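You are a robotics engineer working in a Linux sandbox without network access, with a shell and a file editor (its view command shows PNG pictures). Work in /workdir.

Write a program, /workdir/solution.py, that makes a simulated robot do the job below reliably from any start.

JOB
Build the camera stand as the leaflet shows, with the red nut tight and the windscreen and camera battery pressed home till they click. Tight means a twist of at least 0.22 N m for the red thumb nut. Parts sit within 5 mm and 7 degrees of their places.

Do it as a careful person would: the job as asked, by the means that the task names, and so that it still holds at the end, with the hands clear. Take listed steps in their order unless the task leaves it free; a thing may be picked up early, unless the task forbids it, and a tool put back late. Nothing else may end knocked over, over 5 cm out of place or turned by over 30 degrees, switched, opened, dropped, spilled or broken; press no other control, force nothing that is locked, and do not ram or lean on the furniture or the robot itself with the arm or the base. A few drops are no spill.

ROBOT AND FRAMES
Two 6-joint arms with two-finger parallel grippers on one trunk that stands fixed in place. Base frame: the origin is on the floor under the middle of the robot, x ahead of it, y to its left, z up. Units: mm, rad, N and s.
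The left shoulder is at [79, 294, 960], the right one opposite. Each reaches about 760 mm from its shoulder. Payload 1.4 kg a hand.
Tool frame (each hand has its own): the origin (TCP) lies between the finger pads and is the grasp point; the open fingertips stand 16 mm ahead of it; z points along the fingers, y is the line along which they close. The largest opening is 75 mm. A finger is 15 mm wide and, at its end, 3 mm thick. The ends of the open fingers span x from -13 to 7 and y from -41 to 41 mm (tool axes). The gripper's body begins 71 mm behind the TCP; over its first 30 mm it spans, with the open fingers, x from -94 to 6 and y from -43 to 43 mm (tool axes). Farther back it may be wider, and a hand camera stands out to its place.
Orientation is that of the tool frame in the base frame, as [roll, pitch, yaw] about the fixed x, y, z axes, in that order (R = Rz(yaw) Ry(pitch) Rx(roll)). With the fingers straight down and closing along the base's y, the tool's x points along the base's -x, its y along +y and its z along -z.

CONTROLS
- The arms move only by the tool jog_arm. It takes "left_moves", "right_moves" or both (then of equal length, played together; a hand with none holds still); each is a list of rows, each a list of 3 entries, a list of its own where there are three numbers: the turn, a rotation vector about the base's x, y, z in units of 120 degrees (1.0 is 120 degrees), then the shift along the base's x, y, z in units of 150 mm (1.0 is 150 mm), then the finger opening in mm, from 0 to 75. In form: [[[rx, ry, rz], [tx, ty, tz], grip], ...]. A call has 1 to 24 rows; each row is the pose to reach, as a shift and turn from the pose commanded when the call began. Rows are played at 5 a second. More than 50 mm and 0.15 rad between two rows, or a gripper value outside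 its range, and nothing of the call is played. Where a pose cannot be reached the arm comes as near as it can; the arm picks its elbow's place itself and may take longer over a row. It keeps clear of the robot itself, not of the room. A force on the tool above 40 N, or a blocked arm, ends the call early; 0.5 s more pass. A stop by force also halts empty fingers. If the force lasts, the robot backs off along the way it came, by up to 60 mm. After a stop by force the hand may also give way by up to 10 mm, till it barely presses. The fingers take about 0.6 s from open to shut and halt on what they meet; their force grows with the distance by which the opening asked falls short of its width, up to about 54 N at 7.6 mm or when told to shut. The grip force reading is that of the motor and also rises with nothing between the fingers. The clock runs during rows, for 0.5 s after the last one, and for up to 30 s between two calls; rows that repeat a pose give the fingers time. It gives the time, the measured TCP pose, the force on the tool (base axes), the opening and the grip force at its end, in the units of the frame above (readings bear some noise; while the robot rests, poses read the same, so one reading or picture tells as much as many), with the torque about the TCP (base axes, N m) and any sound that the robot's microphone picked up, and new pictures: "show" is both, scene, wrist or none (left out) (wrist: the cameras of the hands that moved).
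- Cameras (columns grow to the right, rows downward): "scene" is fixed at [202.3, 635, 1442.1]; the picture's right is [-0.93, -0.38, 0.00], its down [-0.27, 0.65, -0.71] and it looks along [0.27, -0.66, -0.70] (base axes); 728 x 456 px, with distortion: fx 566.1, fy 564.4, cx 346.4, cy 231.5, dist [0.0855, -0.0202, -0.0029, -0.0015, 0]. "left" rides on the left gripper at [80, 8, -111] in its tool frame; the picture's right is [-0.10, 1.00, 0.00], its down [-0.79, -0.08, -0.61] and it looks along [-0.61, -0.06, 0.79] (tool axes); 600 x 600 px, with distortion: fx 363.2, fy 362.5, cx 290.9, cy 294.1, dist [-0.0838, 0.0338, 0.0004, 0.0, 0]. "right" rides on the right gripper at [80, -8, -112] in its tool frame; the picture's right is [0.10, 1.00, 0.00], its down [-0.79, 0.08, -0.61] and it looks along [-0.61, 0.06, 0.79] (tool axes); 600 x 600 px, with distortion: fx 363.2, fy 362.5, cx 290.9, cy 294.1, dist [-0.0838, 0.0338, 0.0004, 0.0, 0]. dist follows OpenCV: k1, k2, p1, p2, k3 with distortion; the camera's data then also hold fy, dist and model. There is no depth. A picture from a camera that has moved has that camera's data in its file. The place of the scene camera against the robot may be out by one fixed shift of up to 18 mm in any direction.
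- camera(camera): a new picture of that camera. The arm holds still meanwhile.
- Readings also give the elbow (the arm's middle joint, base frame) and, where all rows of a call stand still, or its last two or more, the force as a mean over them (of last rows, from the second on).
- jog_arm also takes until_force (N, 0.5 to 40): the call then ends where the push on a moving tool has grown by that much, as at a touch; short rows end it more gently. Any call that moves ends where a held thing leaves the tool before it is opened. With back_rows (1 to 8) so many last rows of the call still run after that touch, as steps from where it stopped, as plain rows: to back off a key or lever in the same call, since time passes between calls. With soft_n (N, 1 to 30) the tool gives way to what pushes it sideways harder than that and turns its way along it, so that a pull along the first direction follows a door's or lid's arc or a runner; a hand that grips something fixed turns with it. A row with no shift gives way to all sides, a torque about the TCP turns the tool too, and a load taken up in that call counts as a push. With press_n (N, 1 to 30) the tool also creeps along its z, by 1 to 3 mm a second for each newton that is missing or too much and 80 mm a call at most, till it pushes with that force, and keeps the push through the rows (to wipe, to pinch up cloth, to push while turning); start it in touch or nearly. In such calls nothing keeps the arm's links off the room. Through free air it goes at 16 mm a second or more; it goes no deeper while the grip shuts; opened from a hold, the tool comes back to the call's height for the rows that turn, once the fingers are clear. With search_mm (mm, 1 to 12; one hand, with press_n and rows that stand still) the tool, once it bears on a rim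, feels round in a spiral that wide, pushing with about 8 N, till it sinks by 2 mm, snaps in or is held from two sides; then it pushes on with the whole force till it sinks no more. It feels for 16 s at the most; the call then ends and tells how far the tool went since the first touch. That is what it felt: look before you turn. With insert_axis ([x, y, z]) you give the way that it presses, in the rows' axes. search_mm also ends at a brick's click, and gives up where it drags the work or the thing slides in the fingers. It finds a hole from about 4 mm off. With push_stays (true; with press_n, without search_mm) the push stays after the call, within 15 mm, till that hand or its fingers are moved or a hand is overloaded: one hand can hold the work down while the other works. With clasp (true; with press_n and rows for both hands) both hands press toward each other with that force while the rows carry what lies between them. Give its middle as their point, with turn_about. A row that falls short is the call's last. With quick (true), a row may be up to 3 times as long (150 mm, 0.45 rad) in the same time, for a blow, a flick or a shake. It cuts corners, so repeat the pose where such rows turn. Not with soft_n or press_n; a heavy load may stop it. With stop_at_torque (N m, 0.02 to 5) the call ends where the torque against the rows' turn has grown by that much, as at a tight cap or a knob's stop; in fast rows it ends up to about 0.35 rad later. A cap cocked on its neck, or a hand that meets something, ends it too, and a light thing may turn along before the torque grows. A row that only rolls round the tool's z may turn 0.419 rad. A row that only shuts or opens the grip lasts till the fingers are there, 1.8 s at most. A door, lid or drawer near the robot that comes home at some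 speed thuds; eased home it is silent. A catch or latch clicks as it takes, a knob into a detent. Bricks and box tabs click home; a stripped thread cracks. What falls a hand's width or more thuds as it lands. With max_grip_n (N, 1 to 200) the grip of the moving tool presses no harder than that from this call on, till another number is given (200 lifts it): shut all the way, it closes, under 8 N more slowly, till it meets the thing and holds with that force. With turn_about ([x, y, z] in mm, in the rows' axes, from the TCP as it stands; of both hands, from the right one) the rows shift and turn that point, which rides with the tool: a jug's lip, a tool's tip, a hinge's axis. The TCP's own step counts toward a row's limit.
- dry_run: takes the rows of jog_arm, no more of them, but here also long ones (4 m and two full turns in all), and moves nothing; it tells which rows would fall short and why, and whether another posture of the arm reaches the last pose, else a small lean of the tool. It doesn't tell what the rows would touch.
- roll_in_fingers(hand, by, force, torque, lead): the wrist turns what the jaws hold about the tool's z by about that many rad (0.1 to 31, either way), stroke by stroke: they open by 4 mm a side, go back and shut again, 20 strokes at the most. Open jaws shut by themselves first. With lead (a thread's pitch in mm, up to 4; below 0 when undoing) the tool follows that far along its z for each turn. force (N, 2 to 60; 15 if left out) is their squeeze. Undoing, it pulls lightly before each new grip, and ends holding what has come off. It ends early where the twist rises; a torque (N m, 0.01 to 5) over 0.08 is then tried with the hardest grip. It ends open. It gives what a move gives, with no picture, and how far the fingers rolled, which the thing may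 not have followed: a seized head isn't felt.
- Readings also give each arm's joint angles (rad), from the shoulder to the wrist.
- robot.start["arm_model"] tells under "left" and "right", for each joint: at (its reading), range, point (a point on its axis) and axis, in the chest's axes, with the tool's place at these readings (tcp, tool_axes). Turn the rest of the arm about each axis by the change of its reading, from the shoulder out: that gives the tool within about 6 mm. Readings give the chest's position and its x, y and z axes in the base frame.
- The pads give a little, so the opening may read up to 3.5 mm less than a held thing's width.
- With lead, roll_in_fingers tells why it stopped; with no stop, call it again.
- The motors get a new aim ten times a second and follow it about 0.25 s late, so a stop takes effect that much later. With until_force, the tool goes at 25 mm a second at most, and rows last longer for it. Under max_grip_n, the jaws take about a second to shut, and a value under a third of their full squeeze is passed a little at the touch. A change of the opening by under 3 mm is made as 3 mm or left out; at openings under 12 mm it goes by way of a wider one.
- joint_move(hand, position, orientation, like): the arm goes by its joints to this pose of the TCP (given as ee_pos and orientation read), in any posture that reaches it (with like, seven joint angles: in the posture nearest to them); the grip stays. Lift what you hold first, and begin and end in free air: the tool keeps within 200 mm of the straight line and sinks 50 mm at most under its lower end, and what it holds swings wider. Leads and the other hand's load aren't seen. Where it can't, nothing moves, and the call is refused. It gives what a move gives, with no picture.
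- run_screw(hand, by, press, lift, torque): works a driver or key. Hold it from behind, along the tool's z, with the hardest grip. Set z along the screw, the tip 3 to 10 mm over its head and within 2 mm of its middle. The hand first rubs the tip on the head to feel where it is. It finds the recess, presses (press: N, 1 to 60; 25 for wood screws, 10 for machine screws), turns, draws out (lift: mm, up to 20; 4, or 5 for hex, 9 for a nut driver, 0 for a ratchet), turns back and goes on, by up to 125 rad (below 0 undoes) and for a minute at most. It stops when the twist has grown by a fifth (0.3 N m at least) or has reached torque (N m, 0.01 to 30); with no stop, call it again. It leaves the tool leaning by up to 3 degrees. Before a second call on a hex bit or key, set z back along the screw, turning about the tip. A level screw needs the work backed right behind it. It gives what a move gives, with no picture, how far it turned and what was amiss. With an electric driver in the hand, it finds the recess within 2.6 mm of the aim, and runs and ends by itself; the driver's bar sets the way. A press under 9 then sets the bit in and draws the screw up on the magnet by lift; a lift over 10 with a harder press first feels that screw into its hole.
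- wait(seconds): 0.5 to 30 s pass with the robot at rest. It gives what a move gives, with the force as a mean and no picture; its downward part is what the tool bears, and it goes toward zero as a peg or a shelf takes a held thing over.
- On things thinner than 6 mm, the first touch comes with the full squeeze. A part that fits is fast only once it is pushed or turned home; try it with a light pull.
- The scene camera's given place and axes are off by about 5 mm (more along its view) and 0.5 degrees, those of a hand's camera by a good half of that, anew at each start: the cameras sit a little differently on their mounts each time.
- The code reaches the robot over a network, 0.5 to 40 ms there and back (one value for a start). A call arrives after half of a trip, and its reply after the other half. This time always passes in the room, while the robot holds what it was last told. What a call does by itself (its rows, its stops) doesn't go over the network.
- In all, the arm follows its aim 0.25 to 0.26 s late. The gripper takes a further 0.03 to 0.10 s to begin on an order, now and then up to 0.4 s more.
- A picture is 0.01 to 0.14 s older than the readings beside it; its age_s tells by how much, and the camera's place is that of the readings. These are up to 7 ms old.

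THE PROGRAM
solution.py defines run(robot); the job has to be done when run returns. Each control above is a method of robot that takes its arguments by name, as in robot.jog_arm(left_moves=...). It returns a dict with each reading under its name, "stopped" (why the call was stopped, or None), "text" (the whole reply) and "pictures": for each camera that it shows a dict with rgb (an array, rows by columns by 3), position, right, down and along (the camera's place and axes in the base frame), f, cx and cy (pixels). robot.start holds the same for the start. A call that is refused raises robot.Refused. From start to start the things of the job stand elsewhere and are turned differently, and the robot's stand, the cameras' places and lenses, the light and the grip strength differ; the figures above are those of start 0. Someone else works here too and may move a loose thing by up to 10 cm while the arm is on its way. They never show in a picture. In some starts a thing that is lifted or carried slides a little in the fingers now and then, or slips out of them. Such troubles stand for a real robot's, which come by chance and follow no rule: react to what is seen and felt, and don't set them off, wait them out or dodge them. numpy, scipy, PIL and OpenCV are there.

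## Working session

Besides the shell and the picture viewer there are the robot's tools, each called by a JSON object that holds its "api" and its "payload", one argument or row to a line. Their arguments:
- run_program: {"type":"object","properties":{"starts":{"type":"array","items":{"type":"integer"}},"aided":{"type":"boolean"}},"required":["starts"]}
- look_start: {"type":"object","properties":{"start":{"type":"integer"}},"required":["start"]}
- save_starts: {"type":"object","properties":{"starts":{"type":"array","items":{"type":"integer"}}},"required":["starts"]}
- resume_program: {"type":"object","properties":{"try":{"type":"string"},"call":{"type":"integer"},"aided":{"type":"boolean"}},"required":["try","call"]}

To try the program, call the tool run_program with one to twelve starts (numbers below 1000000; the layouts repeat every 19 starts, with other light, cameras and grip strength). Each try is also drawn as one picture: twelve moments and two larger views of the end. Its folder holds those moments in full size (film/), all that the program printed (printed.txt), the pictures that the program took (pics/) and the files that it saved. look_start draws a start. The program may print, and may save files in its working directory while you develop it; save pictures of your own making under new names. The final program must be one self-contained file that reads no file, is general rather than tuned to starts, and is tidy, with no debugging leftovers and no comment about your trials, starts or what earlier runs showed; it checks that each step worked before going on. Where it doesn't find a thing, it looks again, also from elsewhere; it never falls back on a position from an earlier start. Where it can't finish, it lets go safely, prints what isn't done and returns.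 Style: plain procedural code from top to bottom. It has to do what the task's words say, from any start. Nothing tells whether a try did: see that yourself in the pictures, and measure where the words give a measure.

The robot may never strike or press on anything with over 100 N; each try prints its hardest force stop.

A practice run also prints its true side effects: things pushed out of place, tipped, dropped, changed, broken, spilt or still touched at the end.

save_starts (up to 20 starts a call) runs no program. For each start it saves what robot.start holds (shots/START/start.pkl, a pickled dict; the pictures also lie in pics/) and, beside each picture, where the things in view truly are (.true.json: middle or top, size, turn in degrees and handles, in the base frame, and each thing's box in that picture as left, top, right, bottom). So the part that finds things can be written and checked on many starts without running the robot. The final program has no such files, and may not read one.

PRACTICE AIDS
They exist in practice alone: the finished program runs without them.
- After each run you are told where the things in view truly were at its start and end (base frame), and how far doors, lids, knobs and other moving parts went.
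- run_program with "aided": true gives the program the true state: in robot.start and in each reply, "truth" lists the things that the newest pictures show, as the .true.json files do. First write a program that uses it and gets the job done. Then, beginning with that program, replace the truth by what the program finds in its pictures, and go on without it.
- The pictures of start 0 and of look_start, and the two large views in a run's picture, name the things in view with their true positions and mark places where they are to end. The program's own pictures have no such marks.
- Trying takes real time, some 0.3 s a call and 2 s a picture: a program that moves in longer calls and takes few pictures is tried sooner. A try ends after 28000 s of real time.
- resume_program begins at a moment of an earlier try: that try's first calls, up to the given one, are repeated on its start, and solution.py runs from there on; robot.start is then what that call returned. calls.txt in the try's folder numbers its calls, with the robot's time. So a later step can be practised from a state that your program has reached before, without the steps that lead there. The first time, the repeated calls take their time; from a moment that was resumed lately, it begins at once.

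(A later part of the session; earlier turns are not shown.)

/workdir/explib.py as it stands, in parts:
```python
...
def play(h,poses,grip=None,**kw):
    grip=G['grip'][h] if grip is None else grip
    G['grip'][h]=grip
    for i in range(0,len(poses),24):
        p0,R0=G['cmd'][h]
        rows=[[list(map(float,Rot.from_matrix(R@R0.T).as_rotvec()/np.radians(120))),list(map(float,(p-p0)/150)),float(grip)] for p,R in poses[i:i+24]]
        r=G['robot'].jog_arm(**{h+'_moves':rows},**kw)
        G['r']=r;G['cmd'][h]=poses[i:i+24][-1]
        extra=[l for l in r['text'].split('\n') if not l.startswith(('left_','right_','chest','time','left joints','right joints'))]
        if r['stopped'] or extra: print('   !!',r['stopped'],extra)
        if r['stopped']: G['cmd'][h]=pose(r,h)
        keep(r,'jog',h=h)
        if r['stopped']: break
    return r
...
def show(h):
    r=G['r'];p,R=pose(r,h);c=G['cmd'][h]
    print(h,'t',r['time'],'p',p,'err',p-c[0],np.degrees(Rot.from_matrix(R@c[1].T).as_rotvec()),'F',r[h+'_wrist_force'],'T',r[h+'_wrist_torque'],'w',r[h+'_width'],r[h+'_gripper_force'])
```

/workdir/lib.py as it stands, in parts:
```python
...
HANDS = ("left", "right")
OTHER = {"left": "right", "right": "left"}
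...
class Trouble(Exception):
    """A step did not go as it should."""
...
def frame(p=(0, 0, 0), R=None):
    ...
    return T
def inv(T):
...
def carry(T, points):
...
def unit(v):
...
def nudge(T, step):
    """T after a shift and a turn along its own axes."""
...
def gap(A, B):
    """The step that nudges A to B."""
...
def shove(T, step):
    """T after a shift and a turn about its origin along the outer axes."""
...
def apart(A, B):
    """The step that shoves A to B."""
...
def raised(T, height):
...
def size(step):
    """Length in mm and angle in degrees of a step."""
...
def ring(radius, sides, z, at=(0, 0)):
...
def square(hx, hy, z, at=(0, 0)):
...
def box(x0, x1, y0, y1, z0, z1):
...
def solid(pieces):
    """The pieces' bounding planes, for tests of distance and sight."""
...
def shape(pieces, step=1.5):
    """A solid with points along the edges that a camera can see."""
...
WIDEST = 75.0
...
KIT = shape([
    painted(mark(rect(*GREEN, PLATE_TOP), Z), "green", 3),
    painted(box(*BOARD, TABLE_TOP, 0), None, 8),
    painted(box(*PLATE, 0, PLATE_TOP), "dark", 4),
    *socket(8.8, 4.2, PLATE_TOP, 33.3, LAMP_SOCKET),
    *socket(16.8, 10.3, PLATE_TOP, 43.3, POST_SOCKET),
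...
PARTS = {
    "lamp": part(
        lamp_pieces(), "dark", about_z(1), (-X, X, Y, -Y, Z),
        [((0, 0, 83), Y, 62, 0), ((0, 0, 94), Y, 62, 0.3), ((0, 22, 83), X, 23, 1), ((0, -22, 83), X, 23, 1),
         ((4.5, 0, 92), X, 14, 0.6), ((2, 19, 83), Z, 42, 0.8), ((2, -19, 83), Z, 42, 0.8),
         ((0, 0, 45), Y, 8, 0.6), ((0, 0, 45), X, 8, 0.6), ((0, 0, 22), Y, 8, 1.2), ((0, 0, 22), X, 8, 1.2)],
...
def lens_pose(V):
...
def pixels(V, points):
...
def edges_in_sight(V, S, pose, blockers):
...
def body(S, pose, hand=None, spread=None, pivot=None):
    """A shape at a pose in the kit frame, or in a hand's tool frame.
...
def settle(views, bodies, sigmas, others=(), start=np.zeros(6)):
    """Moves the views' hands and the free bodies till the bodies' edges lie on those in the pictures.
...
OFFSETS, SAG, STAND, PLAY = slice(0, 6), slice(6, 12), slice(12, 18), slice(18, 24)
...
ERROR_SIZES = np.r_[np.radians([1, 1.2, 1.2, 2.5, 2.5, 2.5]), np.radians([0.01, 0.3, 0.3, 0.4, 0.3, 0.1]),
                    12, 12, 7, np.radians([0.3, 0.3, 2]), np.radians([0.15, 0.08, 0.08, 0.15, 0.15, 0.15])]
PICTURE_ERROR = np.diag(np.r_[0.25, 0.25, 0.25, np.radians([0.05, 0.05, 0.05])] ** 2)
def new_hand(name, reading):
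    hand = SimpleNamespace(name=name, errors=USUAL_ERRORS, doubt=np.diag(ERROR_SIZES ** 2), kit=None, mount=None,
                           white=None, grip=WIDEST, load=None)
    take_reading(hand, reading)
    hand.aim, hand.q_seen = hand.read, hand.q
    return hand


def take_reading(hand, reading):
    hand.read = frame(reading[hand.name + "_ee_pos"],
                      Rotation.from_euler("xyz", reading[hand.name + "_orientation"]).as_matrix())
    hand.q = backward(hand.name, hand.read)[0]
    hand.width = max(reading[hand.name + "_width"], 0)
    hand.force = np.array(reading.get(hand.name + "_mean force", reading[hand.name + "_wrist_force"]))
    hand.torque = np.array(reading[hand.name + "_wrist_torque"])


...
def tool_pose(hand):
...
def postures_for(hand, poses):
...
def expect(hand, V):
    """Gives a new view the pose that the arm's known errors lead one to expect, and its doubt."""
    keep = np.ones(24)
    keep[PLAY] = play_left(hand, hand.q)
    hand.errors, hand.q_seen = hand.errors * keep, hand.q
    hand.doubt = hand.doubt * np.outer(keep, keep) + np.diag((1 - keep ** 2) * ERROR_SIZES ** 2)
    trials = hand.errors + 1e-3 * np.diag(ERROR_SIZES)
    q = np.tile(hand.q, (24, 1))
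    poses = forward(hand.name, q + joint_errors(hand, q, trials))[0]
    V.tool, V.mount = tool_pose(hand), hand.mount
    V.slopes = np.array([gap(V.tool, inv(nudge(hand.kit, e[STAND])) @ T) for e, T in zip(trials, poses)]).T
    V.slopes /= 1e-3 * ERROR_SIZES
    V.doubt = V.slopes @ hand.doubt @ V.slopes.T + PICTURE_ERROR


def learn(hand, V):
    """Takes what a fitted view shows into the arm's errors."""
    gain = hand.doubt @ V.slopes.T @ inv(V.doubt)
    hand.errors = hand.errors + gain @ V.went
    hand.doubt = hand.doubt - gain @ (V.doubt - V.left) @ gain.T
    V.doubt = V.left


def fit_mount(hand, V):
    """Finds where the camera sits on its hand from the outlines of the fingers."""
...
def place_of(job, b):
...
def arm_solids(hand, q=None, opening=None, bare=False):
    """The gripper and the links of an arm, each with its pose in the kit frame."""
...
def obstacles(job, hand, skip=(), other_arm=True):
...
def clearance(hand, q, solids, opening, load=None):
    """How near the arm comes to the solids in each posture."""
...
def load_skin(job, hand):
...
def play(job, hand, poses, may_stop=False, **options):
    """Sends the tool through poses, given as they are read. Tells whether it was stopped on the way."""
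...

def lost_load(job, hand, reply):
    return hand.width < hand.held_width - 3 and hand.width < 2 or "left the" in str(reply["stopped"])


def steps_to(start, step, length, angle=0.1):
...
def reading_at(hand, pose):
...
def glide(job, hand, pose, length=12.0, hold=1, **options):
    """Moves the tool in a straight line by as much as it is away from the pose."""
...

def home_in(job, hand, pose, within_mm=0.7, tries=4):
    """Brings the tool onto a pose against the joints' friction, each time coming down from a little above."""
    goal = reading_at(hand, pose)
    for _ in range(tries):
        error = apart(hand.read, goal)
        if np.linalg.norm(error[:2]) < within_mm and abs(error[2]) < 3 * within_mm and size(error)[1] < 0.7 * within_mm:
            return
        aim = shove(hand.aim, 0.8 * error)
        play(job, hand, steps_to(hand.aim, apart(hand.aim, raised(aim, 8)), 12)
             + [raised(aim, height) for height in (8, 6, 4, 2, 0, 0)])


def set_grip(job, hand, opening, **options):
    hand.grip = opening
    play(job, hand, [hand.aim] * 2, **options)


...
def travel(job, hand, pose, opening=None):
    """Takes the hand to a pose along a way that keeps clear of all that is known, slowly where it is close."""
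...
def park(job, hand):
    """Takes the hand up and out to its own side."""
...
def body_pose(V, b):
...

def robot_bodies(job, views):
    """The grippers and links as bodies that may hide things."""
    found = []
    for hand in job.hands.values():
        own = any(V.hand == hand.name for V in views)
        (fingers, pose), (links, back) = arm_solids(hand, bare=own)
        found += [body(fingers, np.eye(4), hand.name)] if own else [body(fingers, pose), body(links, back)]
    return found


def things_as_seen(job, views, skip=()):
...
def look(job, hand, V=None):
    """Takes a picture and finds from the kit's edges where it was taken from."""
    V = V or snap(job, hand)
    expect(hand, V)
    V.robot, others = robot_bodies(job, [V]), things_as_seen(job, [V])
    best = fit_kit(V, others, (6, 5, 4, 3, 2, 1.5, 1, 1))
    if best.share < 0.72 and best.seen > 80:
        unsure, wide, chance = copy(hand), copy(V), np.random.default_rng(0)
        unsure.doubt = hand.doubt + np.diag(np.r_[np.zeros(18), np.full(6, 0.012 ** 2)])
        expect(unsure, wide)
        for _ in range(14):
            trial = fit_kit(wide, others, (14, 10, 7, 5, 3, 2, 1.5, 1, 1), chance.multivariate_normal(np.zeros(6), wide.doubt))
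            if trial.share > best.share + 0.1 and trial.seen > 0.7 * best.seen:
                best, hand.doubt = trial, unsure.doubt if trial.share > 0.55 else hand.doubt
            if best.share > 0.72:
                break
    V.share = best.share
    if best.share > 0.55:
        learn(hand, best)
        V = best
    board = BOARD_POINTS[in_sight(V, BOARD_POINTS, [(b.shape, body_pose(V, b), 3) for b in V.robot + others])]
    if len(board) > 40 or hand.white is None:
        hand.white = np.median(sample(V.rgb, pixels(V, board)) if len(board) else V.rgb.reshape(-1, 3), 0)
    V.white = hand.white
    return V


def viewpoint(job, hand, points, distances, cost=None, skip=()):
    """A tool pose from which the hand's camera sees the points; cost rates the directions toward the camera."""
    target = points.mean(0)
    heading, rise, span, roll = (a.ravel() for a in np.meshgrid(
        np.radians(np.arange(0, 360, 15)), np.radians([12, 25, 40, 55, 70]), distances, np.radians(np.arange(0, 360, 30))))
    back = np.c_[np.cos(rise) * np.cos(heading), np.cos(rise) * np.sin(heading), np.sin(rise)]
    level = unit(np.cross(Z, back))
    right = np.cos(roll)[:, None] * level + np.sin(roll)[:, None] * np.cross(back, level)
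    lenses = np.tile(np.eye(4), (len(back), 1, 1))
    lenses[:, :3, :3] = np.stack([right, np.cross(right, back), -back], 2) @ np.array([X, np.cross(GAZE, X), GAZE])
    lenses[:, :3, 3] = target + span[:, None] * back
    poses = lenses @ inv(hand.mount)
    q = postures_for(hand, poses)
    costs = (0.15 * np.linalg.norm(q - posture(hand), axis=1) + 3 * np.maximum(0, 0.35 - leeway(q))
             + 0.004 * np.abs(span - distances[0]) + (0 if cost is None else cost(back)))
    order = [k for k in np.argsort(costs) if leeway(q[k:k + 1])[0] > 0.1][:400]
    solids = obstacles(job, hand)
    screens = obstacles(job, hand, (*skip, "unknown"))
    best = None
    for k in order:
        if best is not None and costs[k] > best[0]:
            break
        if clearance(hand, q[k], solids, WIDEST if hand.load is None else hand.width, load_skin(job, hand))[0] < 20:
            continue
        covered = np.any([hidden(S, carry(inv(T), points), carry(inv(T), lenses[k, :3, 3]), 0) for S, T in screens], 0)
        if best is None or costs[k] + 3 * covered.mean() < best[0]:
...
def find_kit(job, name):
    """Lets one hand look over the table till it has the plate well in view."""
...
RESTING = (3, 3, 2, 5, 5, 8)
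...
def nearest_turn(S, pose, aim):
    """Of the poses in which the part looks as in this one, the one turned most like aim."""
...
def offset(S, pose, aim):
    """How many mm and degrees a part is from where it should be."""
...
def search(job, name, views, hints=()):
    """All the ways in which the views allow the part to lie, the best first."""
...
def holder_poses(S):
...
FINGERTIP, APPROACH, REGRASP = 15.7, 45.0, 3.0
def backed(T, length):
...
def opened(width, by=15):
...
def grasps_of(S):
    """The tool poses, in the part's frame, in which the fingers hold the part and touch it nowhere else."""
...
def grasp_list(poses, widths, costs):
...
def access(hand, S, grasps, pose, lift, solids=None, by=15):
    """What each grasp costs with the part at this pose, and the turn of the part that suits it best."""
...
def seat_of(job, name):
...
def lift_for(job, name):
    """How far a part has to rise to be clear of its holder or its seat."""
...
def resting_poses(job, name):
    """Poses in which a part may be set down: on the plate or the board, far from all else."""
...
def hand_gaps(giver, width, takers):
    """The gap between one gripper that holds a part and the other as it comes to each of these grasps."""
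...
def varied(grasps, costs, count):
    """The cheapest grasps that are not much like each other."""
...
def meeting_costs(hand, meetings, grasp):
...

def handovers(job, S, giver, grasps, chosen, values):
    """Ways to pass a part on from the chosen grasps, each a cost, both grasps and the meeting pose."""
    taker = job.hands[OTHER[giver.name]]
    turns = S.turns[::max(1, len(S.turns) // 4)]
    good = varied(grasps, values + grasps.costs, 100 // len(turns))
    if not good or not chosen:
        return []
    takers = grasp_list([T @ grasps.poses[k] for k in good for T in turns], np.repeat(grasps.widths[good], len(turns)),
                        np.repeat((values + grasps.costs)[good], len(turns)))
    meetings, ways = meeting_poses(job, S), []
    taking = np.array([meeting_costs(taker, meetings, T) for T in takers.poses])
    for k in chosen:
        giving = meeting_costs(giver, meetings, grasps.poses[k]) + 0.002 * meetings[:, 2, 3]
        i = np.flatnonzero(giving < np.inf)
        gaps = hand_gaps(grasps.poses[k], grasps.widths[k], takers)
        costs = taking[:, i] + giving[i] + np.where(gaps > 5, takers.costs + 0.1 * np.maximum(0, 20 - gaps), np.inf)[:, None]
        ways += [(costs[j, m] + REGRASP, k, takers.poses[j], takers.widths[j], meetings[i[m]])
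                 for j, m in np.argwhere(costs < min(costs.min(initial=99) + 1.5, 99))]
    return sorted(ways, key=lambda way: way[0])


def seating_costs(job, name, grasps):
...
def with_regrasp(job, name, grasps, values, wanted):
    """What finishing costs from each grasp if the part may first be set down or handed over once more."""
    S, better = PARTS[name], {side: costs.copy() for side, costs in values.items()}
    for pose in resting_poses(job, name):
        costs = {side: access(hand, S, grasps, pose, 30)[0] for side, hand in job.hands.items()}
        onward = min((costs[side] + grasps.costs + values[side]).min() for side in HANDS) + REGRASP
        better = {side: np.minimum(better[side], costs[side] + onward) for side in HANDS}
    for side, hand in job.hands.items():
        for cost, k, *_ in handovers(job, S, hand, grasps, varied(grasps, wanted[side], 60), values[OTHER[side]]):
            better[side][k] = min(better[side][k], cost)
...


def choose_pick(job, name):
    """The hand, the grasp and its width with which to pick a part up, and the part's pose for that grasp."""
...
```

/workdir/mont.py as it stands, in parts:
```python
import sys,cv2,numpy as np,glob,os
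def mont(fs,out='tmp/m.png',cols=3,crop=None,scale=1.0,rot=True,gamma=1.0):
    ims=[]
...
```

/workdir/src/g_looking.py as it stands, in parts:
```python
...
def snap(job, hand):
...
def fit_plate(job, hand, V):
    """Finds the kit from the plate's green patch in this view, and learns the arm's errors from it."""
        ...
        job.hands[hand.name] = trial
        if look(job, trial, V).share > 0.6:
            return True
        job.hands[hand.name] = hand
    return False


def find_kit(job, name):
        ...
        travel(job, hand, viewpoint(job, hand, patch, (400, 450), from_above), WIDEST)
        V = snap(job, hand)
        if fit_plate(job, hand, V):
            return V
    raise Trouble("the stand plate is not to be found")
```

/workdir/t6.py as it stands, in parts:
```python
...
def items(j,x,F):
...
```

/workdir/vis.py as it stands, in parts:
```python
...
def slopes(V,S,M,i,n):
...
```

```bash
cd /workdir; python - <<'EOF'
p='/workdir/src/e_hands.py';s=open(p).read()
s=s.replace('''    V.slopes = np.array([gap(V.tool, inv(nudge(hand.kit, e[STAND])) @ T) for e, T in zip(trials, poses)]).T
    V.slopes /= 1e-3 * ERROR_SIZES
    V.doubt = V.slopes @ hand.doubt @ V.slopes.T + PICTURE_ERROR
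''','''    slopes = np.array([gap(V.tool, inv(nudge(hand.kit, e[STAND])) @ T) for e, T in zip(trials, poses)]).T
    slopes /= 1e-3 * ERROR_SIZES
    V.doubt = slopes @ hand.doubt @ slopes.T + PICTURE_ERROR
    V.gain = hand.doubt @ slopes.T @ inv(V.doubt)
''')
s=s.replace('''    gain = hand.doubt @ V.slopes.T @ inv(V.doubt)
    hand.errors = hand.errors + gain @ V.went
    hand.doubt = hand.doubt - gain @ (V.doubt - V.left) @ gain.T
''','''    hand.errors = hand.errors + V.gain @ V.went
    hand.doubt = hand.doubt - V.gain @ (V.doubt - V.left) @ V.gain.T
''')
s=s.replace("white=None, grip=WIDEST, load=None)","white=None, grip=WIDEST, load=None, held_width=0)")
open(p,'w').write(s)

p='/workdir/src/g_looking.py';s=open(p).read()
s=s.replace('def viewpoint(job, hand, points, distances, cost=None, skip=()):','def viewpoint(job, hand, points, distances, cost=None, skip=(), keep_off=()):')
s=s.replace('    solids = obstacles(job, hand)\n    screens','    solids = obstacles(job, hand) + list(keep_off)\n    screens')
s=s.replace('''    found = []
    for hand in job.hands.values():
        own = any(V.hand == hand.name for V in views)
        (fingers, pose), (links, back) = arm_solids(hand, bare=own)
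''','''    found = []
    for hand in job.hands.values():
        own = V.hand == hand.name
        (fingers, pose), (links, back) = arm_solids(hand, bare=own)
''').replace('def robot_bodies(job, views):','def robot_bodies(job, V):').replace('robot_bodies(job, [V])','robot_bodies(job, V)')
open(p,'w').write(s)

p='/workdir/src/f_motion.py';s=open(p).read()
a=s.index('def home_in');b=s.index('def set_grip')
s=s[:a]+'''def home_in(job, hand, pose, tip, within_mm=0.5, tries=4):
    """Brings a point that rides with the tool onto its place against the joints' friction, each time from above."""
    goal, lever = reading_at(hand, pose), frame(tip)
    for _ in range(tries):
        error = apart(hand.read @ lever, goal @ lever)
        if np.linalg.norm(error[:2]) < within_mm and abs(error[2]) < 2 and size(error)[1] < 1:
            return
        aim = shove(hand.aim @ lever, error * np.repeat([0.85, 0.6], 3)) @ inv(lever)
        play(job, hand, steps_to(hand.aim, apart(hand.aim, raised(aim, 8)), 12)
             + [raised(aim, height) for height in (8, 6, 4, 2, 0, 0)])


'''+s[b:]
s=s.replace('''def lost_load(job, hand, reply):
    return hand.width < hand.held_width - 3 and hand.width < 2 or "left the" in str(reply["stopped"])
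''','''def lost_load(job, hand, reply):
    return hand.width < min(2, hand.held_width - 3) or "left the" in str(reply["stopped"])
''')
open(p,'w').write(s)
EOF
cat > src/j_handling.py <<'EOF'


# ---------------------------------------------------------------- picking up, passing on and setting down

IN_HAND, SEATED = (4, 0.5, 4, 1.5, 8, 1.5), (0.4, 0.4, 1.5, 0.7, 0.7, 1.5)
COARSE, FINE = (10, 8, 6, 4, 3, 2, 1.5, 1, 1), (5, 4, 3, 2, 1.5, 1, 1, 0.8, 0.8)


def observe(job, hands, spreads, sigmas=FINE):
    """Looks with these hands' cameras and fits the named things, each within its spread, and the hands together."""
    views = [look(job, hand) for hand in hands]
    own = [V.hand for V in views]
    bodies = {}
    for name, spread in spreads.items():
        b = job.things[name]
        bodies[name] = (body(b.shape, b.pose, b.hand, spread, np.eye(4)) if b.hand in own
                        else body(b.shape, place_of(job, b), None, spread, place_of(job, b) if spread is SEATED else None))
    settle(views, list(bodies.values()), sigmas, [body(KIT, np.eye(4)), *things_as_seen(job, views, spreads)])
    for name, b in bodies.items():
        b.good = b.share > 0.5 and b.seen > 25
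    if all(b.good or b.seen <= 25 for b in bodies.values()):
        for hand, V in zip(hands, views):
            learn(hand, V)
    for name, b in bodies.items():
        old = job.things[name]
        if b.good:
            pose = nearest_turn(b.shape, b.pose, old.pose if b.hand == old.hand else place_of(job, old))
            old.pose = pose if b.hand == old.hand else inv(tool_pose(job.hands[old.hand])) @ pose
    return views, bodies


def take(job, hand, name, grasp, width):
    """Shuts the fingers on a part that lies about or that the other hand holds."""
    b = job.things[name]
    travel(job, hand, backed(place_of(job, b) @ grasp, APPROACH), opened(width))
    if not observe(job, [hand], {name: RESTING if b.hand is None else (3, 3, 3, 2, 2, 2)}, COARSE)[1][name].good:
        raise Trouble(f"the {name} is not where it was")
    pose = place_of(job, b) @ grasp
    glide(job, hand, backed(pose, 20), hold=2)
    glide(job, hand, pose, 5, hold=2, until_force=15)
    if size(apart(tool_pose(hand), pose))[0] > 1.5:
        glide(job, hand, pose, 5, until_force=15)
    set_grip(job, hand, 0, max_grip_n=b.shape.squeeze)
    if not width - 5 < hand.width < width + 3:
        raise Trouble(f"the {hand.name} hand did not get hold of the {name}")
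    giver = job.hands.get(b.hand)
    b.pose, b.hand = inv(grasp), hand.name
    hand.load, hand.held_width = name, hand.width
    if giver:
        back_off(job, giver)


def back_off(job, hand):
    """Opens the fingers a little and draws them back."""
    hand.load = None
    set_grip(job, hand, opened(hand.width, 10), max_grip_n=200)
    glide(job, hand, backed(tool_pose(hand), APPROACH), 8)


def let_go(job, hand):
    b = job.things[hand.load]
    b.pose, b.hand = place_of(job, b), None
    back_off(job, hand)


def check_hold(job, hand):
    """Finds how the part lies in the fingers."""
    if not observe(job, [hand], {hand.load: IN_HAND}, COARSE)[1][hand.load].good:
        raise Trouble(f"the {hand.load} does not show in the {hand.name} hand")


def pick_up(job, name):
    hand, grasp, width, _ = choose_pick(job, name)
    lift = lift_for(job, name)
    park(job, job.hands[OTHER[hand.name]])
    take(job, hand, name, grasp, width)
    glide(job, hand, raised(tool_pose(hand), lift), 6)
    check_hold(job, hand)


def present_grasp(job, name):
    b = job.things[name]
    return grasp_list([inv(b.pose)], [job.hands[b.hand].held_width], [0])


def set_down(job, hand, pose):
    b = job.things[hand.load]
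    travel(job, hand, raised(pose, 25) @ inv(b.pose))
    check_hold(job, hand)
    glide(job, hand, raised(pose, 8) @ inv(b.pose), hold=2)
    glide(job, hand, raised(pose, -3) @ inv(b.pose), 2, until_force=4, may_stop=True)
    let_go(job, hand)
    b.pose = pose


def hand_over(job, giver, grasp, width, meeting):
    name, taker = giver.load, job.hands[OTHER[giver.name]]
    park(job, taker)
    travel(job, giver, meeting @ inv(job.things[name].pose))
    check_hold(job, giver)
    take(job, taker, name, grasp, width)
    park(job, giver)
    check_hold(job, taker)


def meeting_is_free(job, name, grasp, width, meeting):
    """Whether both arms have room at a meeting."""
    b = job.things[name]
    giver, taker = job.hands[b.hand], job.hands[OTHER[b.hand]]
    given, taken = (np.concatenate([postures_for(hand, backed(T, length)) for length in (0, APPROACH)])
                    for hand, T in ((giver, meeting @ inv(b.pose)), (taker, meeting @ grasp)))
    return (clearance(giver, given, obstacles(job, giver, (name,), False), WIDEST, load_skin(job, giver)).min() > 20
            and clearance(taker, taken, obstacles(job, taker, (name,), False), WIDEST).min() > 20
            and clearance(taker, taken, arm_solids(giver, given[0])[1:], WIDEST).min() > 25
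            and clearance(giver, given, arm_solids(taker, taken[0])[1:], WIDEST).min() > 25)


def regrasp(job, name):
    """Sets the held part down or passes it to the other hand, whichever brings it nearer to its seat."""
    S, hand = PARTS[name], job.hands[job.things[name].hand]
    grasps, held, lying_about = grasps_of(S), present_grasp(job, name), resting_poses(job, name)
    values = {side: costs for side, (costs, _) in seating_costs(job, name, grasps).items()}
    solids = {side: obstacles(job, job.hands[side], (name,), False) for side in HANDS}
    for _ in range(3):
        downs = []
        for pose in lying_about:
            (cost,), (turned,) = access(hand, S, held, pose, 30, solids[hand.name], 10)
            if cost < np.inf:
                downs.append((cost + REGRASP + min((access(job.hands[side], S, grasps, pose, 30, solids[side])[0]
                                                    + grasps.costs + values[side]).min() for side in HANDS), turned))
        cost, pose = min(downs, key=lambda down: down[0], default=(np.inf, None))
        for passing, _, grasp, width, meeting in handovers(job, S, hand, held, [0], grasps, values[OTHER[hand.name]])[:300]:
            if passing + 0.5 < cost and meeting_is_free(job, name, grasp, width, meeting):
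                return hand_over(job, hand, grasp, width, meeting)
        if cost < np.inf:
            return set_down(job, hand, pose)
        values = with_regrasp(job, name, grasps, values, {side: grasps.costs for side in HANDS})
    raise Trouble(f"no regrasp leads the {name} to its place")
EOF
python - <<'EOF'
p='/workdir/src/i_grasps.py';s=open(p).read()
s=s.replace('def handovers(job, S, giver, grasps, chosen, values):','def handovers(job, S, giver, held, chosen, grasps, values):')
s=s.replace('meeting_costs(giver, meetings, grasps.poses[k])','meeting_costs(giver, meetings, held.poses[k])').replace('hand_gaps(grasps.poses[k], grasps.widths[k], takers)','hand_gaps(held.poses[k], held.widths[k], takers)')
s=s.replace('handovers(job, S, hand, grasps, varied(grasps, wanted[side], 60), values[OTHER[side]])','handovers(job, S, hand, grasps, varied(grasps, wanted[side], 60), grasps, values[OTHER[side]])')
open(p,'w').write(s)
EOF
cat > src/k_fitting.py <<'EOF'


# ---------------------------------------------------------------- putting the parts in

def watch(job, hand, name):
    """Sets the free hand's camera to see the seat from the side of the other one's line of sight."""
    b, S, watcher = job.things[name], PARTS[name], job.hands[OTHER[hand.name]]
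    tool = tool_pose(hand)
    mouth_ = raised(seat_of(job, name), S.depth)
    sight = unit((tool @ hand.mount)[:3, 3] - mouth_[:3, 3])
    later = [arm_solids(hand, postures_for(hand, T)[0], WIDEST)
             for T in (raised(tool, -S.depth - 10), backed(raised(tool, -S.depth - 10), APPROACH))]
    points = carry(mouth_, np.vstack([ring(8, 6, 3), ring(8, 6, 15)]))
    pose = viewpoint(job, watcher, points, (190, 230, 280),
                     lambda back: 2.5 * np.abs(back @ sight) + 2 * np.abs(back[:, 2] - 0.42), (name,), sum(later, []))
    travel(job, watcher, pose, WIDEST)
    return watcher


def misfit(job, hands, name, height):
    """Sees how the held part stands to its seat; gives the tool pose that has it so far above, and the step to that."""
    b, S, hand = job.things[name], PARTS[name], hands[0]
    views, bodies = observe(job, hands, {name: IN_HAND} | ({S.base: SEATED} if S.base in PARTS else {}), COARSE)
    if not bodies[name].good:
        raise Trouble(f"the {name} does not show in the {hand.name} hand")
    pose = views[0].tool @ b.pose
    goal = raised(nearest_turn(S, seat_of(job, name), pose), height)
    return goal @ inv(pose) @ tool_pose(hand), apart(pose, goal)


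def put_in(job, name, seat):
    b, S = job.things[name], PARTS[name]
    hand = job.hands[b.hand]
    b.pose = b.pose @ inv(seat) @ seat_of(job, name)
    park(job, job.hands[OTHER[hand.name]])
    travel(job, hand, raised(seat_of(job, name), S.depth + 20) @ inv(b.pose))
    hands = [hand, watch(job, hand, name)]
    for _ in range(4):
        pose, step = misfit(job, hands, name, S.depth + 6)
        if np.linalg.norm(step[:2]) < 0.6 and abs(step[2]) < 3 and size(step)[1] < 1.5:
            break
        home_in(job, hand, pose, b.pose[:3, 3])
    bottom = raised(tool_pose(hand), step[2] - S.depth - 6 + S.slack)
    glide(job, hand, raised(bottom, -2), 2.5, hold=2, until_force=10, may_stop=True)
    misfit(job, hands, name, 0)
    if tool_pose(hand)[2, 3] - bottom[2, 3] > 4 and name != "nut":
        play(job, hand, [hand.aim] * 2, may_stop=True, press_n=10, search_mm=4, insert_axis=[0, 0, -1])
        misfit(job, hands, name, 0)
    let_go(job, hand)
    observe(job, hands, {name: (2, 2, 8, 2, 2, 3)}, COARSE)


def mount_part(job, name):
    b = job.things[name]
    for _ in range(8):
        if b.hand is None:
            pick_up(job, name)
        (cost,), (seat,) = seating_costs(job, name, present_grasp(job, name))[b.hand]
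        if cost < np.inf:
            return put_in(job, name, seat)
        regrasp(job, name)
EOF
cat > src/z_run.py <<'EOF'


def survey(job):
    for hand in job.hands.values():
        hand.kit = frame((450, 50, 745))
        hand.mount = fit_mount(hand, view(job.robot.start["pictures"][hand.name], hand.name))[1]
    job.things["unknown"] = body(solid([box(-330, 330, -450, 450, 0, 70), box(30, 190, 50, 300, 0, 192)]), np.eye(4))
    views = []
    park(job, job.hands["right"])
    for name, spots in (("left", ((-110, 150), (50, 280))), ("right", ((-120, -130), (0, -320), (130, -100)))):
        views.append(find_kit(job, name))
        hand = job.hands[name]
        if name == "left":
            job.hands["right"].kit = hand.kit
        for spot in spots:
            travel(job, hand, viewpoint(job, hand, square(30, 30, 75, spot), (270, 320, 370), from_above))
            views.append(look(job, hand))
        park(job, hand)
    del job.things["unknown"]
    for name in ("post", "microphone", "diffuser", "nut", "arm", "windscreen", "battery", "lamp", "camera"):
        found = search(job, name, views, holder_poses(PARTS[name]))
        if found:
            job.things[name] = body(PARTS[name], found[0].pose)
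    return views


def run(robot):
    job = SimpleNamespace(robot=robot, hands={name: new_hand(name, robot.start) for name in HANDS}, things={}, heard="")
    survey(job)
    for name in PARTS:
        mount_part(job, name)
EOF
cat > dev.py <<'EOF'


# ======== practice only ========
import pickle, time, traceback, os, base64, sys
np.set_printoptions(precision=1, suppress=True, linewidth=220)
LOGF = open("log.txt", "w", buffering=1)
DEV = SimpleNamespace(calls=0, time=0, job=None, n=0, depth=0, views=[], last=None)
def say(*a): print(f"[{DEV.calls} {DEV.time:.0f}s]" + " " * DEV.depth, *a, file=LOGF)
def short(s): return "(%.1f %.1f %.1f|%.1f %.1f %.1f)" % (*s[:3], *np.degrees(s[3:6]))
class Spy:
    def __init__(s, robot): s.r = robot; s.start = robot.start; s.Refused = robot.Refused
    def __getattr__(s, k):
        f = getattr(s.r, k)
        def g(**kw):
            r = f(**kw); DEV.calls += 1; DEV.time = r.get("time", DEV.time); DEV.last = r
            if k != "camera":
                extra = [l for l in r["text"].split("\n") if not l.startswith(("left_", "right_", "chest", "time", "left joints", "right joints"))]
                opts = {a: b for a, b in kw.items() if not a.endswith("_moves")}
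                h = "left" if "left_moves" in kw or kw.get("hand") == "left" else "right"
                if extra or r["stopped"] or opts:
                    say("   >", k, h, opts, "F", r.get(h + "_wrist_force"), "T", r.get(h + "_wrist_torque"), "w", r.get(h + "_width"), r.get(h + "_gripper_force"), "|", r["stopped"], extra)
            return r
        return g
def traced(name, tell):
    f = globals()[name]
    def g(*a, **k):
        say(name, tell(*a, **k)); DEV.depth += 1
        try: return f(*a, **k)
        finally: DEV.depth -= 1
    globals()[name] = g
def tilt_of(T): return "p%s tilt%.0f az%.0f" % (T[:3, 3], np.degrees(np.arccos(-T[2, 2])), np.degrees(np.arctan2(T[1, 2], T[0, 2])))
traced("take", lambda job, hand, name, grasp, width: f"{name} {hand.name} w{width} {tilt_of(place_of(job, job.things[name]) @ grasp)} grasp {grasp[:3, 3]} {grasp[:3, 2]}")
traced("put_in", lambda job, name, seat: f"{name} {tilt_of(seat @ inv(job.things[name].pose))}")
traced("set_down", lambda job, hand, pose: f"{pose[:3, 3]}")
traced("hand_over", lambda job, giver, grasp, width, meeting: f"{tilt_of(meeting @ inv(job.things[giver.load].pose))}")
traced("let_go", lambda job, hand: f"F {hand.force} slack {short(apart(hand.read, hand.aim))}")
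_view = view
def view(picture, hand):
    V = _view(picture, hand); V.raw = picture["rgb"]; V.pic = {k: v for k, v in picture.items() if k != "rgb"}
    return V
def draw(V, items, centre, half, px=260):
    c = pixels(V, np.array(centre, float)); hw = half * 363 / np.linalg.norm(lens_pose(V)[:3, 3] - centre); sc = px / (2 * hw)
    up = pixels(V, np.array(centre, float) + Z) - c; a = np.degrees(np.arctan2(up[0], -up[1]))
    A = cv2.getRotationMatrix2D((float(c[0]), float(c[1])), a, sc); A[:, 2] += px / 2 - c
    im = cv2.warpAffine((255 * (V.raw[:, :, ::-1] / 255.) ** 0.7).astype(np.uint8), A, (px, px), flags=cv2.INTER_CUBIC)
    for S, T in items:
        i = edges_in_sight(V, S, T, [(o.shape, body_pose(V, o), 1) for o in V.robot])[::2]
        for u in pixels(V, carry(T, S.P[i])) @ A[:, :2].T + A[:, 2]: cv2.circle(im, (int(u[0] * 8), int(u[1] * 8)), 4, (255, 0, 255), -1, cv2.LINE_AA, 3)
    return im
def keep_view(V, job, tag):
    DEV.n += 1
    things = {n: (b.hand, b.pose, place_of(job, b)) for n, b in job.things.items() if n in PARTS}
    pickle.dump(dict(pic=dict(V.pic, rgb=cv2.imencode(".png", V.raw)[1]), hand=V.hand, tool=V.tool, mount=V.mount, doubt=V.doubt, things=things, white=V.white, tag=tag,
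                     robot=[(o.hand, o.pose, [(p["low"], p["high"]) for p in o.shape.pieces]) for o in V.robot]), open("v%03d.pkl" % DEV.n, "wb"))
_observe = observe
def observe(job, hands, spreads, sigmas=FINE):
    before = [tool_pose(h) for h in hands]
    views, bodies = _observe(job, hands, spreads, sigmas)
    ims = []
    for V in views:
        keep_view(V, job, list(spreads))
        poses = [(b.shape, next(W.tool for W in views if W.hand == b.hand) @ b.pose if b.hand else b.pose) for b in bodies.values()]
        S, T = poses[0]
        ims.append(draw(V, poses, carry(T, S.middle) if len(views) == 1 else (T[:3, 3] * 2 + carry(T, S.middle)) / 3, min(S.radius + 15, 60)))
    cv2.imwrite("o%03d.jpg" % DEV.n, np.hstack(ims))
    say(f"o{DEV.n:03d}", " ".join(f"{V.hand[0]} kit{V.share:.2f} {short(apart(T, V.tool))}" for V, T in zip(views, before)), " ".join(f"{n} {b.share:.2f}/{b.seen} {short(b.went)}" for n, b in bodies.items()))
    return views, bodies
_misfit = misfit
def misfit(job, hands, name, height):
    pose, step = _misfit(job, hands, name, height); say("misfit", height, short(step), "F", hands[0].force); return pose, step
_home_in = home_in
def home_in(job, hand, pose, tip, **k):
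    c = DEV.calls; _home_in(job, hand, pose, tip, **k); say("home_in", DEV.calls - c, short(apart(tool_pose(hand) @ frame(tip), pose @ frame(tip))))
def snapshot(job, tag):
    state = dict(hands=job.hands, things={n: {k: v for k, v in vars(b).items() if k != "shape"} for n, b in job.things.items() if n in PARTS}, calls=DEV.calls, n=DEV.n,
                 more={k: v for k, v in vars(job).items() if k not in ("robot", "hands", "things", "views")})
    pickle.dump(state, open(f"state_{tag}.pkl", "wb")); say("STATE", tag, DEV.calls)
_mount_part = mount_part
def mount_part(job, name):
    snapshot(job, name); _mount_part(job, name)
    say("DONE", name, "offset %.1f mm %.1f deg" % offset(PARTS[name], job.things[name].pose, seat_of(job, name)))
    if name == STOP_AFTER: raise SystemExit
_survey = survey
def survey(job):
    DEV.job = job
    if STATE is None:
        views = _survey(job)
        for V in views: keep_view(V, job, "survey")
        say("survey", [round(V.share, 2) for V in views], {n: carry(b.pose, b.shape.middle) for n, b in job.things.items()})
        return views
    st = pickle.loads(base64.b64decode(STATE))
    job.hands = st["hands"]; job.things = {n: SimpleNamespace(shape=PARTS[n], **d) for n, d in st["things"].items()}; vars(job).update(st["more"]); DEV.calls = st["calls"]; DEV.n = st["n"]
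    global mount_part
    inner = mount_part; names = list(PARTS)
    mount_part = lambda job, name: inner(job, name) if names.index(name) >= names.index(FROM) else None
_run = run
def run(robot):
    t = time.time()
    try: _run(Spy(robot))
    except SystemExit: pass
    except Exception:
        say(traceback.format_exc()); print(traceback.format_exc()[-300:])
        if DEV.job: snapshot(DEV.job, "end")
    say("END real %.0f s" % (time.time() - t))
STATE, FROM, STOP_AFTER = None, None, None
EOF
cat > mk.py <<'EOF'
"""python mk.py [stop=NAME] [from=RUN:NAME] [add=file]  -> solution.py (practice build) and lib.py"""
import sys,glob,base64,pickle
o=dict(a.split('=') for a in sys.argv[1:])
src=''.join(open(f).read() for f in sorted(glob.glob('src/*.py')));open('lib.py','w').write(src)
if 'final' in o: open('solution.py','w').write(src);sys.exit()
s=src+open('dev.py').read()
if 'stop' in o: s+=f'STOP_AFTER={o["stop"]!r}\n'
if 'from' in o:
    run,name=o['from'].split(':');f=glob.glob(f'runs/{run}*/state_{name}.pkl')[0];d=open(f,'rb').read()
    s+=f'STATE={base64.b64encode(d)!r}\nFROM={name!r}\n';print('resume',f.split('/')[1],'call',pickle.loads(d)['calls'])
if 'add' in o: s+=open(o['add']).read()
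open('solution.py','w').write(s);compile(s,'solution.py','exec')
EOF
python mk.py stop=windscreen
```

```text
(no output)
```

{"api": "run_program", "payload": {
  "starts": [5]
}}

```text
start 5: the program ran to its end; ended at 34 s after 17 calls; force stops 0; side effects: none; picture: runs/009_start5/film.png
truly, at the start (base frame, mm): silver post middle [603.0, 125.0, 839.0], turned -90.0 degrees; blue camera arm middle [553.0, 254.0, 755.0], turned 141.0 degrees; black camera middle [441.0, -211.0, 775.0], turned -26.0 degrees; small lamp middle [603.0, -230.0, 797.0], turned -90.0 degrees; white diffuser middle [528.0, -305.0, 770.0], turned -90.0 degrees; silver microphone middle [618.0, -320.0, 789.0], turned -90.0 degrees; red thumb nut middle [373.0, -107.0, 756.0], turned -105.0 degrees; yellow camera battery middle [464.0, -341.0, 751.0], turned 153.0 degrees; orange windscreen middle [354.0, -227.0, 759.0], turned -57.0 degrees; stand plate middle [498.0, -50.0, 767.0], turned -90.0 degrees; grey kit board middle [508.0, -50.0, 755.0], turned -90.0 degrees
truly, at the end (base frame, mm): silver post middle [603.0, 125.0, 839.0], turned -90.0 degrees; blue camera arm middle [553.0, 254.0, 755.0], turned 141.0 degrees; black camera middle [441.0, -211.0, 775.0], turned -26.0 degrees; small lamp middle [603.0, -230.0, 797.0], turned -90.0 degrees; white diffuser middle [528.0, -305.0, 770.0], turned -90.0 degrees; silver microphone middle [618.0, -320.0, 789.0], turned -90.0 degrees; red thumb nut middle [373.0, -107.0, 756.0], turned -105.0 degrees; yellow camera battery middle [464.0, -341.0, 751.0], turned 153.0 degrees; orange windscreen middle [354.0, -227.0, 759.0], turned -57.0 degrees
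)
                         ~~~~~~~~~~^^^^^^^^^^^
  File "solution.py", line 1073, in colour_map
    r, g, b = np.log((V.rgb + 4) / (V.white + 4).astype(np.float32)).transpose(2, 0, 1)
                                    ^^^^^^^
AttributeError: 'types.SimpleNamespace' object has no attribute 'white'
```

```bash
cd /workdir; python - <<'EOF'
p='/workdir/src/g_looking.py';s=open(p).read()
s=s.replace('''        if look(job, trial, V).share > 0.6:
            return True
        job.hands[hand.name] = hand
    return False
''','''        fitted = look(job, trial, V)
        if fitted.share > 0.6:
            return fitted
        job.hands[hand.name] = hand
    return None
''').replace('''        V = snap(job, hand)
        if fit_plate(job, hand, V):
            return V''','''        V = fit_plate(job, hand, snap(job, hand))
        if V:
            return V''')
open(p,'w').write(s)
EOF
python mk.py stop=windscreen
```

```text
(no output)
```

{"api": "run_program", "payload": {
  "starts": [5]
}}

```text
start 5: the program ran to its end; ended at 108 s after 58 calls; force stops 0; side effects: rig diffuser is still touched; picture: runs/010_start5/film.png
truly, at the start (base frame, mm): silver post middle [603.0, 125.0, 839.0], turned -90.0 degrees; blue camera arm middle [553.0, 254.0, 755.0], turned 141.0 degrees; black camera middle [441.0, -211.0, 775.0], turned -26.0 degrees; small lamp middle [603.0, -230.0, 797.0], turned -90.0 degrees; white diffuser middle [528.0, -305.0, 770.0], turned -90.0 degrees; silver microphone middle [618.0, -320.0, 789.0], turned -90.0 degrees; red thumb nut middle [373.0, -107.0, 756.0], turned -105.0 degrees; yellow camera battery middle [464.0, -341.0, 751.0], turned 153.0 degrees; orange windscreen middle [354.0, -227.0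, 759.0], turned -57.0 degrees; stand plate middle [498.0, -50.0, 767.0], turned -90.0 degrees; grey kit board middle [508.0, -50.0, 755.0], turned -90.0 degrees
truly, at the end (base frame, mm): silver post middle [603.0, 125.0, 839.0], turned -90.0 degrees; blue camera arm middle [553.0, 254.0, 755.0], turned 141.0 degrees; black camera middle [442.0, -211.0, 775.0], turned -26.0 degrees; small lamp middle [559.0, 26.0, 805.0], turned -91.0 degrees; white diffuser middle [550.0, 28.0, 912.0], turned -93.0 degrees; silver microphone middle [618.0, -320.0, 789.0], turned -90.0 degrees; red thumb nut middle [373.0, -107.0, 756.0], turned -105.0 degrees; yellow camera battery middle [464.0, -341.0, 751.0], turned 153.0 degrees; orange windscreen middle [354.0, -227.0, 759.0], turned -57.0 degrees; stand plate middle [498.0, -50.0, 767.0], turned -90.0 degrees; grey kit board middle [508.0, -50.0, 755.0], turned -90.0 degrees; stand leaflet middle [799.0, -47.0, 873.0], turned -92.0 degrees; grey tray middle [788.0, 325.0, 760.0], turned -90.0 degrees; yellow cloth middle [796.0, 346.0, 763.0], its own corners [[817.0, 235.0, 745.0], [827.0, 349.0, 745.0], [717.0, 422.0, 745.0], [851.0, 314.0, 745.0]], 21% lying open
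misfit", height, short(step), "F", hands[0].force); return pose, step
                 ~~~~~~~^^^^^^^^^^^^^^^^^^^^^^^^^^
  File "solution.py", line 1630, in misfit
    raise Trouble(f"the {name} does not show in the {hand.name} hand")
<run_path>.Trouble: the diffuser does not show in the right hand
```

```bash
cd /workdir; cut -c1-330 runs/010_start5/log.txt
```

```text
[17 34s] survey [np.float64(0.88), np.float64(0.92), np.float64(0.86), np.float64(0.87), np.float64(0.9), np.float64(0.81), np.float64(0.82)] {'post': array([104.9, 175.2,  94.6]), 'microphone': array([ 120. , -270.4,   43.2]), 'diffuser': array([  29.6, -256.4,   25.5]), 'nut': array([-125.5,  -56.9,    9.4]), 'arm': array([ 55
[17 34s] STATE lamp 17
[17 34s] take lamp right w62.0 p[ 103.5 -179.9   85.5] tilt45 az-1 grasp [-1.9  0.  84.9] [ 0.7  0.  -0.7]
[19 43s]  o008 r kit0.93 (0.7 -0.5 0.4|-0.1 -0.3 0.0) lamp 0.77/519 (0.3 0.2 -0.2|0.3 -1.5 0.8)
[21 46s]     > jog_arm right {'until_force': 15} F [-4.2, -0.6, 1.1] T [-0.01, -0.01, -0.05] w 75.0 0.2 | None []
[22 47s]     > jog_arm right {'until_force': 15} F [1.6, 1.9, 0.8] T [-0.02, 0.05, -0.04] w 75.0 0.1 | None []
[23 49s]     > jog_arm right {'max_grip_n': 200} F [-3.5, 0.2, 0.0] T [0.01, -0.02, 0.02] w 61.5 51.3 | None []
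[25 51s] o009 r kit0.96 (-0.6 1.3 -1.1|-0.0 0.1 0.1) lamp 0.71/456 (-1.5 -0.2 -0.1|1.0 2.3 -0.7)
[25 51s] put_in lamp p[59.4 76.3 90.7] tilt47 az1
[29 60s]  o011 r kit0.96 (0.9 -0.3 0.8|-0.1 -0.0 0.1) l kit0.83 (-4.5 3.1 -0.7|-0.7 0.6 -0.2) lamp 0.69/740 (-0.5 0.1 0.6|-0.8 -0.3 -0.8)
[29 60s]  misfit 32.3 (-1.1 0.6 -12.8|0.2 -0.3 -1.4) F [-0.1 -0.2  1.3]
[31 64s]  home_in 2 (0.3 -0.0 -1.5|0.0 -0.2 -0.2)
[33 64s]  o013 r kit0.90 (0.7 -1.2 -0.1|-0.0 0.0 -0.1) l kit0.82 (0.1 0.1 -0.3|-0.1 -0.1 0.0) lamp 0.66/775 (0.1 0.0 -0.0|-0.3 -0.2 -0.3)
[33 64s]  misfit 32.3 (-0.6 1.2 -1.4|0.0 -0.0 -0.6) F [ 0.1 -0.4  2.5]
[37 72s]  home_in 4 (-0.5 0.5 1.2|0.0 0.3 -0.0)
[39 72s]  o015 r kit0.90 (-0.0 0.4 -0.1|0.0 0.0 0.0) l kit0.81 (-0.0 -0.0 -0.2|-0.0 0.0 -0.0) lamp 0.67/782 (0.1 0.0 -0.1|0.1 -0.2 0.1)
[39 72s]  misfit 32.3 (-0.3 -0.2 1.3|-0.0 0.4 0.1) F [ 0.3 -0.3  2.5]
[40 76s]     > jog_arm right {'until_force': 10} F [-1.8, -1.2, 3.6] T [-0.07, 0.18, -0.01] w 61.5 50.6 | None []
[42 76s]  o017 r kit0.92 (0.0 0.1 0.5|0.1 -0.1 0.0) l kit0.82 (-0.0 0.0 -0.1|-0.0 -0.0 0.0) lamp 0.69/650 (0.6 0.0 -0.5|-0.1 -1.9 0.0)
[42 76s]  misfit 0 (-2.0 -0.3 -0.9|0.0 2.4 0.1) F [-2.1 -1.2  4. ]
[42 76s]  let_go F [-2.1 -1.2  4. ] slack (0.4 0.4 -1.8|0.3 0.0 0.2)
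[43 78s]      > jog_arm right {'max_grip_n': 200} F [-0.7, -0.9, 2.6] T [-0.12, 0.07, 0.01] w 71.6 0.2 | None []
[46 80s]  o019 r kit0.92 (0.2 -0.6 -1.3|-0.1 0.0 -0.1) l kit0.83 (0.0 -0.1 -0.0|-0.0 0.0 0.0) lamp 0.72/948 (-1.0 -0.3 0.2|0.1 0.0 -2.6)
[46 80s] DONE lamp offset 1.5 mm 3.5 deg
[46 80s] STATE diffuser 46
[47 86s] take diffuser right w55.0 p[  24.3 -255.9   49.5] tilt45 az-1 grasp [-5.4  0.  49.4] [ 0.7  0.  -0.7]
[49 91s]  o020 r kit0.90 (0.1 -0.5 -0.2|-0.0 -0.0 -0.2) diffuser 0.95/124 (0.6 1.2 -0.1|0.9 -3.0 0.8)
[51 94s]     > jog_arm right {'until_force': 15} F [-2.8, -0.5, 1.7] T [0.03, 0.05, -0.04] w 71.6 0.1 | None []
[52 96s]     > jog_arm right {'max_grip_n': 20} F [-3.0, 0.5, -0.4] T [-0.04, -0.03, -0.03] w 54.1 17.9 | None []
[54 98s] o021 r kit0.94 (-0.3 0.5 -0.8|-0.0 0.1 -0.1) diffuser 0.96/157 (0.9 0.0 -0.4|0.2 1.9 0.0)
[54 98s] put_in diffuser p[ 48.5  76.7 136.3] tilt49 az-2
[58 108s]  o023 r kit0.98 (-0.1 0.6 -0.3|-0.1 0.1 0.3) l kit0.92 (0.7 0.6 -0.9|0.2 -0.1 -0.0) diffuser 0.50/283 (0.7 -0.1 3.3|-0.7 3.6 -0.3) lamp 0.83/682 (-0.1 0.0 -0.4|0.0 0.8 1.7)
[58 108s] Traceback (most recent call last):
  File "solution.py", line 1796, in run
    try: _run(Spy(robot))
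         ~~~~^^^^^^^^^^^^
  File "solution.py", line 1697, in run
    mount_part(job, name)
    ~~~~~~~~~~^^^^^^^^^^^
  File "solution.py", line 1777, in mount_part
    snapshot(job, name); _mount_part(job, name)
                         ~~~~~~~~~~~^^^^^^^^^^^
  File "solution.py", line 1665, in mount_part
    return put_in(job, name, seat)
  File "solution.py", line 1725, in g
    try: return f(*a, **k)
                ~^^^^^^^^^
  File "solution.py", line 1644, in put_in
    pose, step = misfit(job, hands, name, S.depth + 6)
                 ~~~~~~^^^^^^^^^^^^^^^^^^^^^^^^^^^^^^^
  File "solution.py", line 1767, in misfit
    pose, step = _misfit(job, hands, name, height); say("misfit", height, short(step), "F", hands[0].force); return pose, step
                 ~~~~~~~^^^^^^^^^^^^^^^^^^^^^^^^^^
  File "solution.py", line 1630, in misfit
    raise Trouble(f"the {name} does not show in the {hand.name} hand")
<run_path>.Trouble: the diffuser does not show in the right hand

[58 108s] STATE end 58
[58 108s] END real 67 s
```

```bash
cd /workdir; cat > om.py <<'EOF'
import sys,glob,cv2,numpy as np
run=glob.glob(f'runs/{sys.argv[1]}*')[0];ims=[]
for n in sys.argv[2:]:
    im=cv2.imread(f'{run}/o{int(n):03d}.jpg');cv2.putText(im,n,(3,14),0,0.5,(0,255,255),1);ims+=np.hsplit(im,im.shape[1]//im.shape[0])
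c=min(4,len(ims))
while len(ims)%c: ims.append(0*ims[0])
cv2.imwrite('tmp/m.png',np.vstack([np.hstack(ims[i:i+c]) for i in range(0,len(ims),c)]))
EOF
python om.py 010 8 9 15 19 23 20 21
```

```text
(no output)
```

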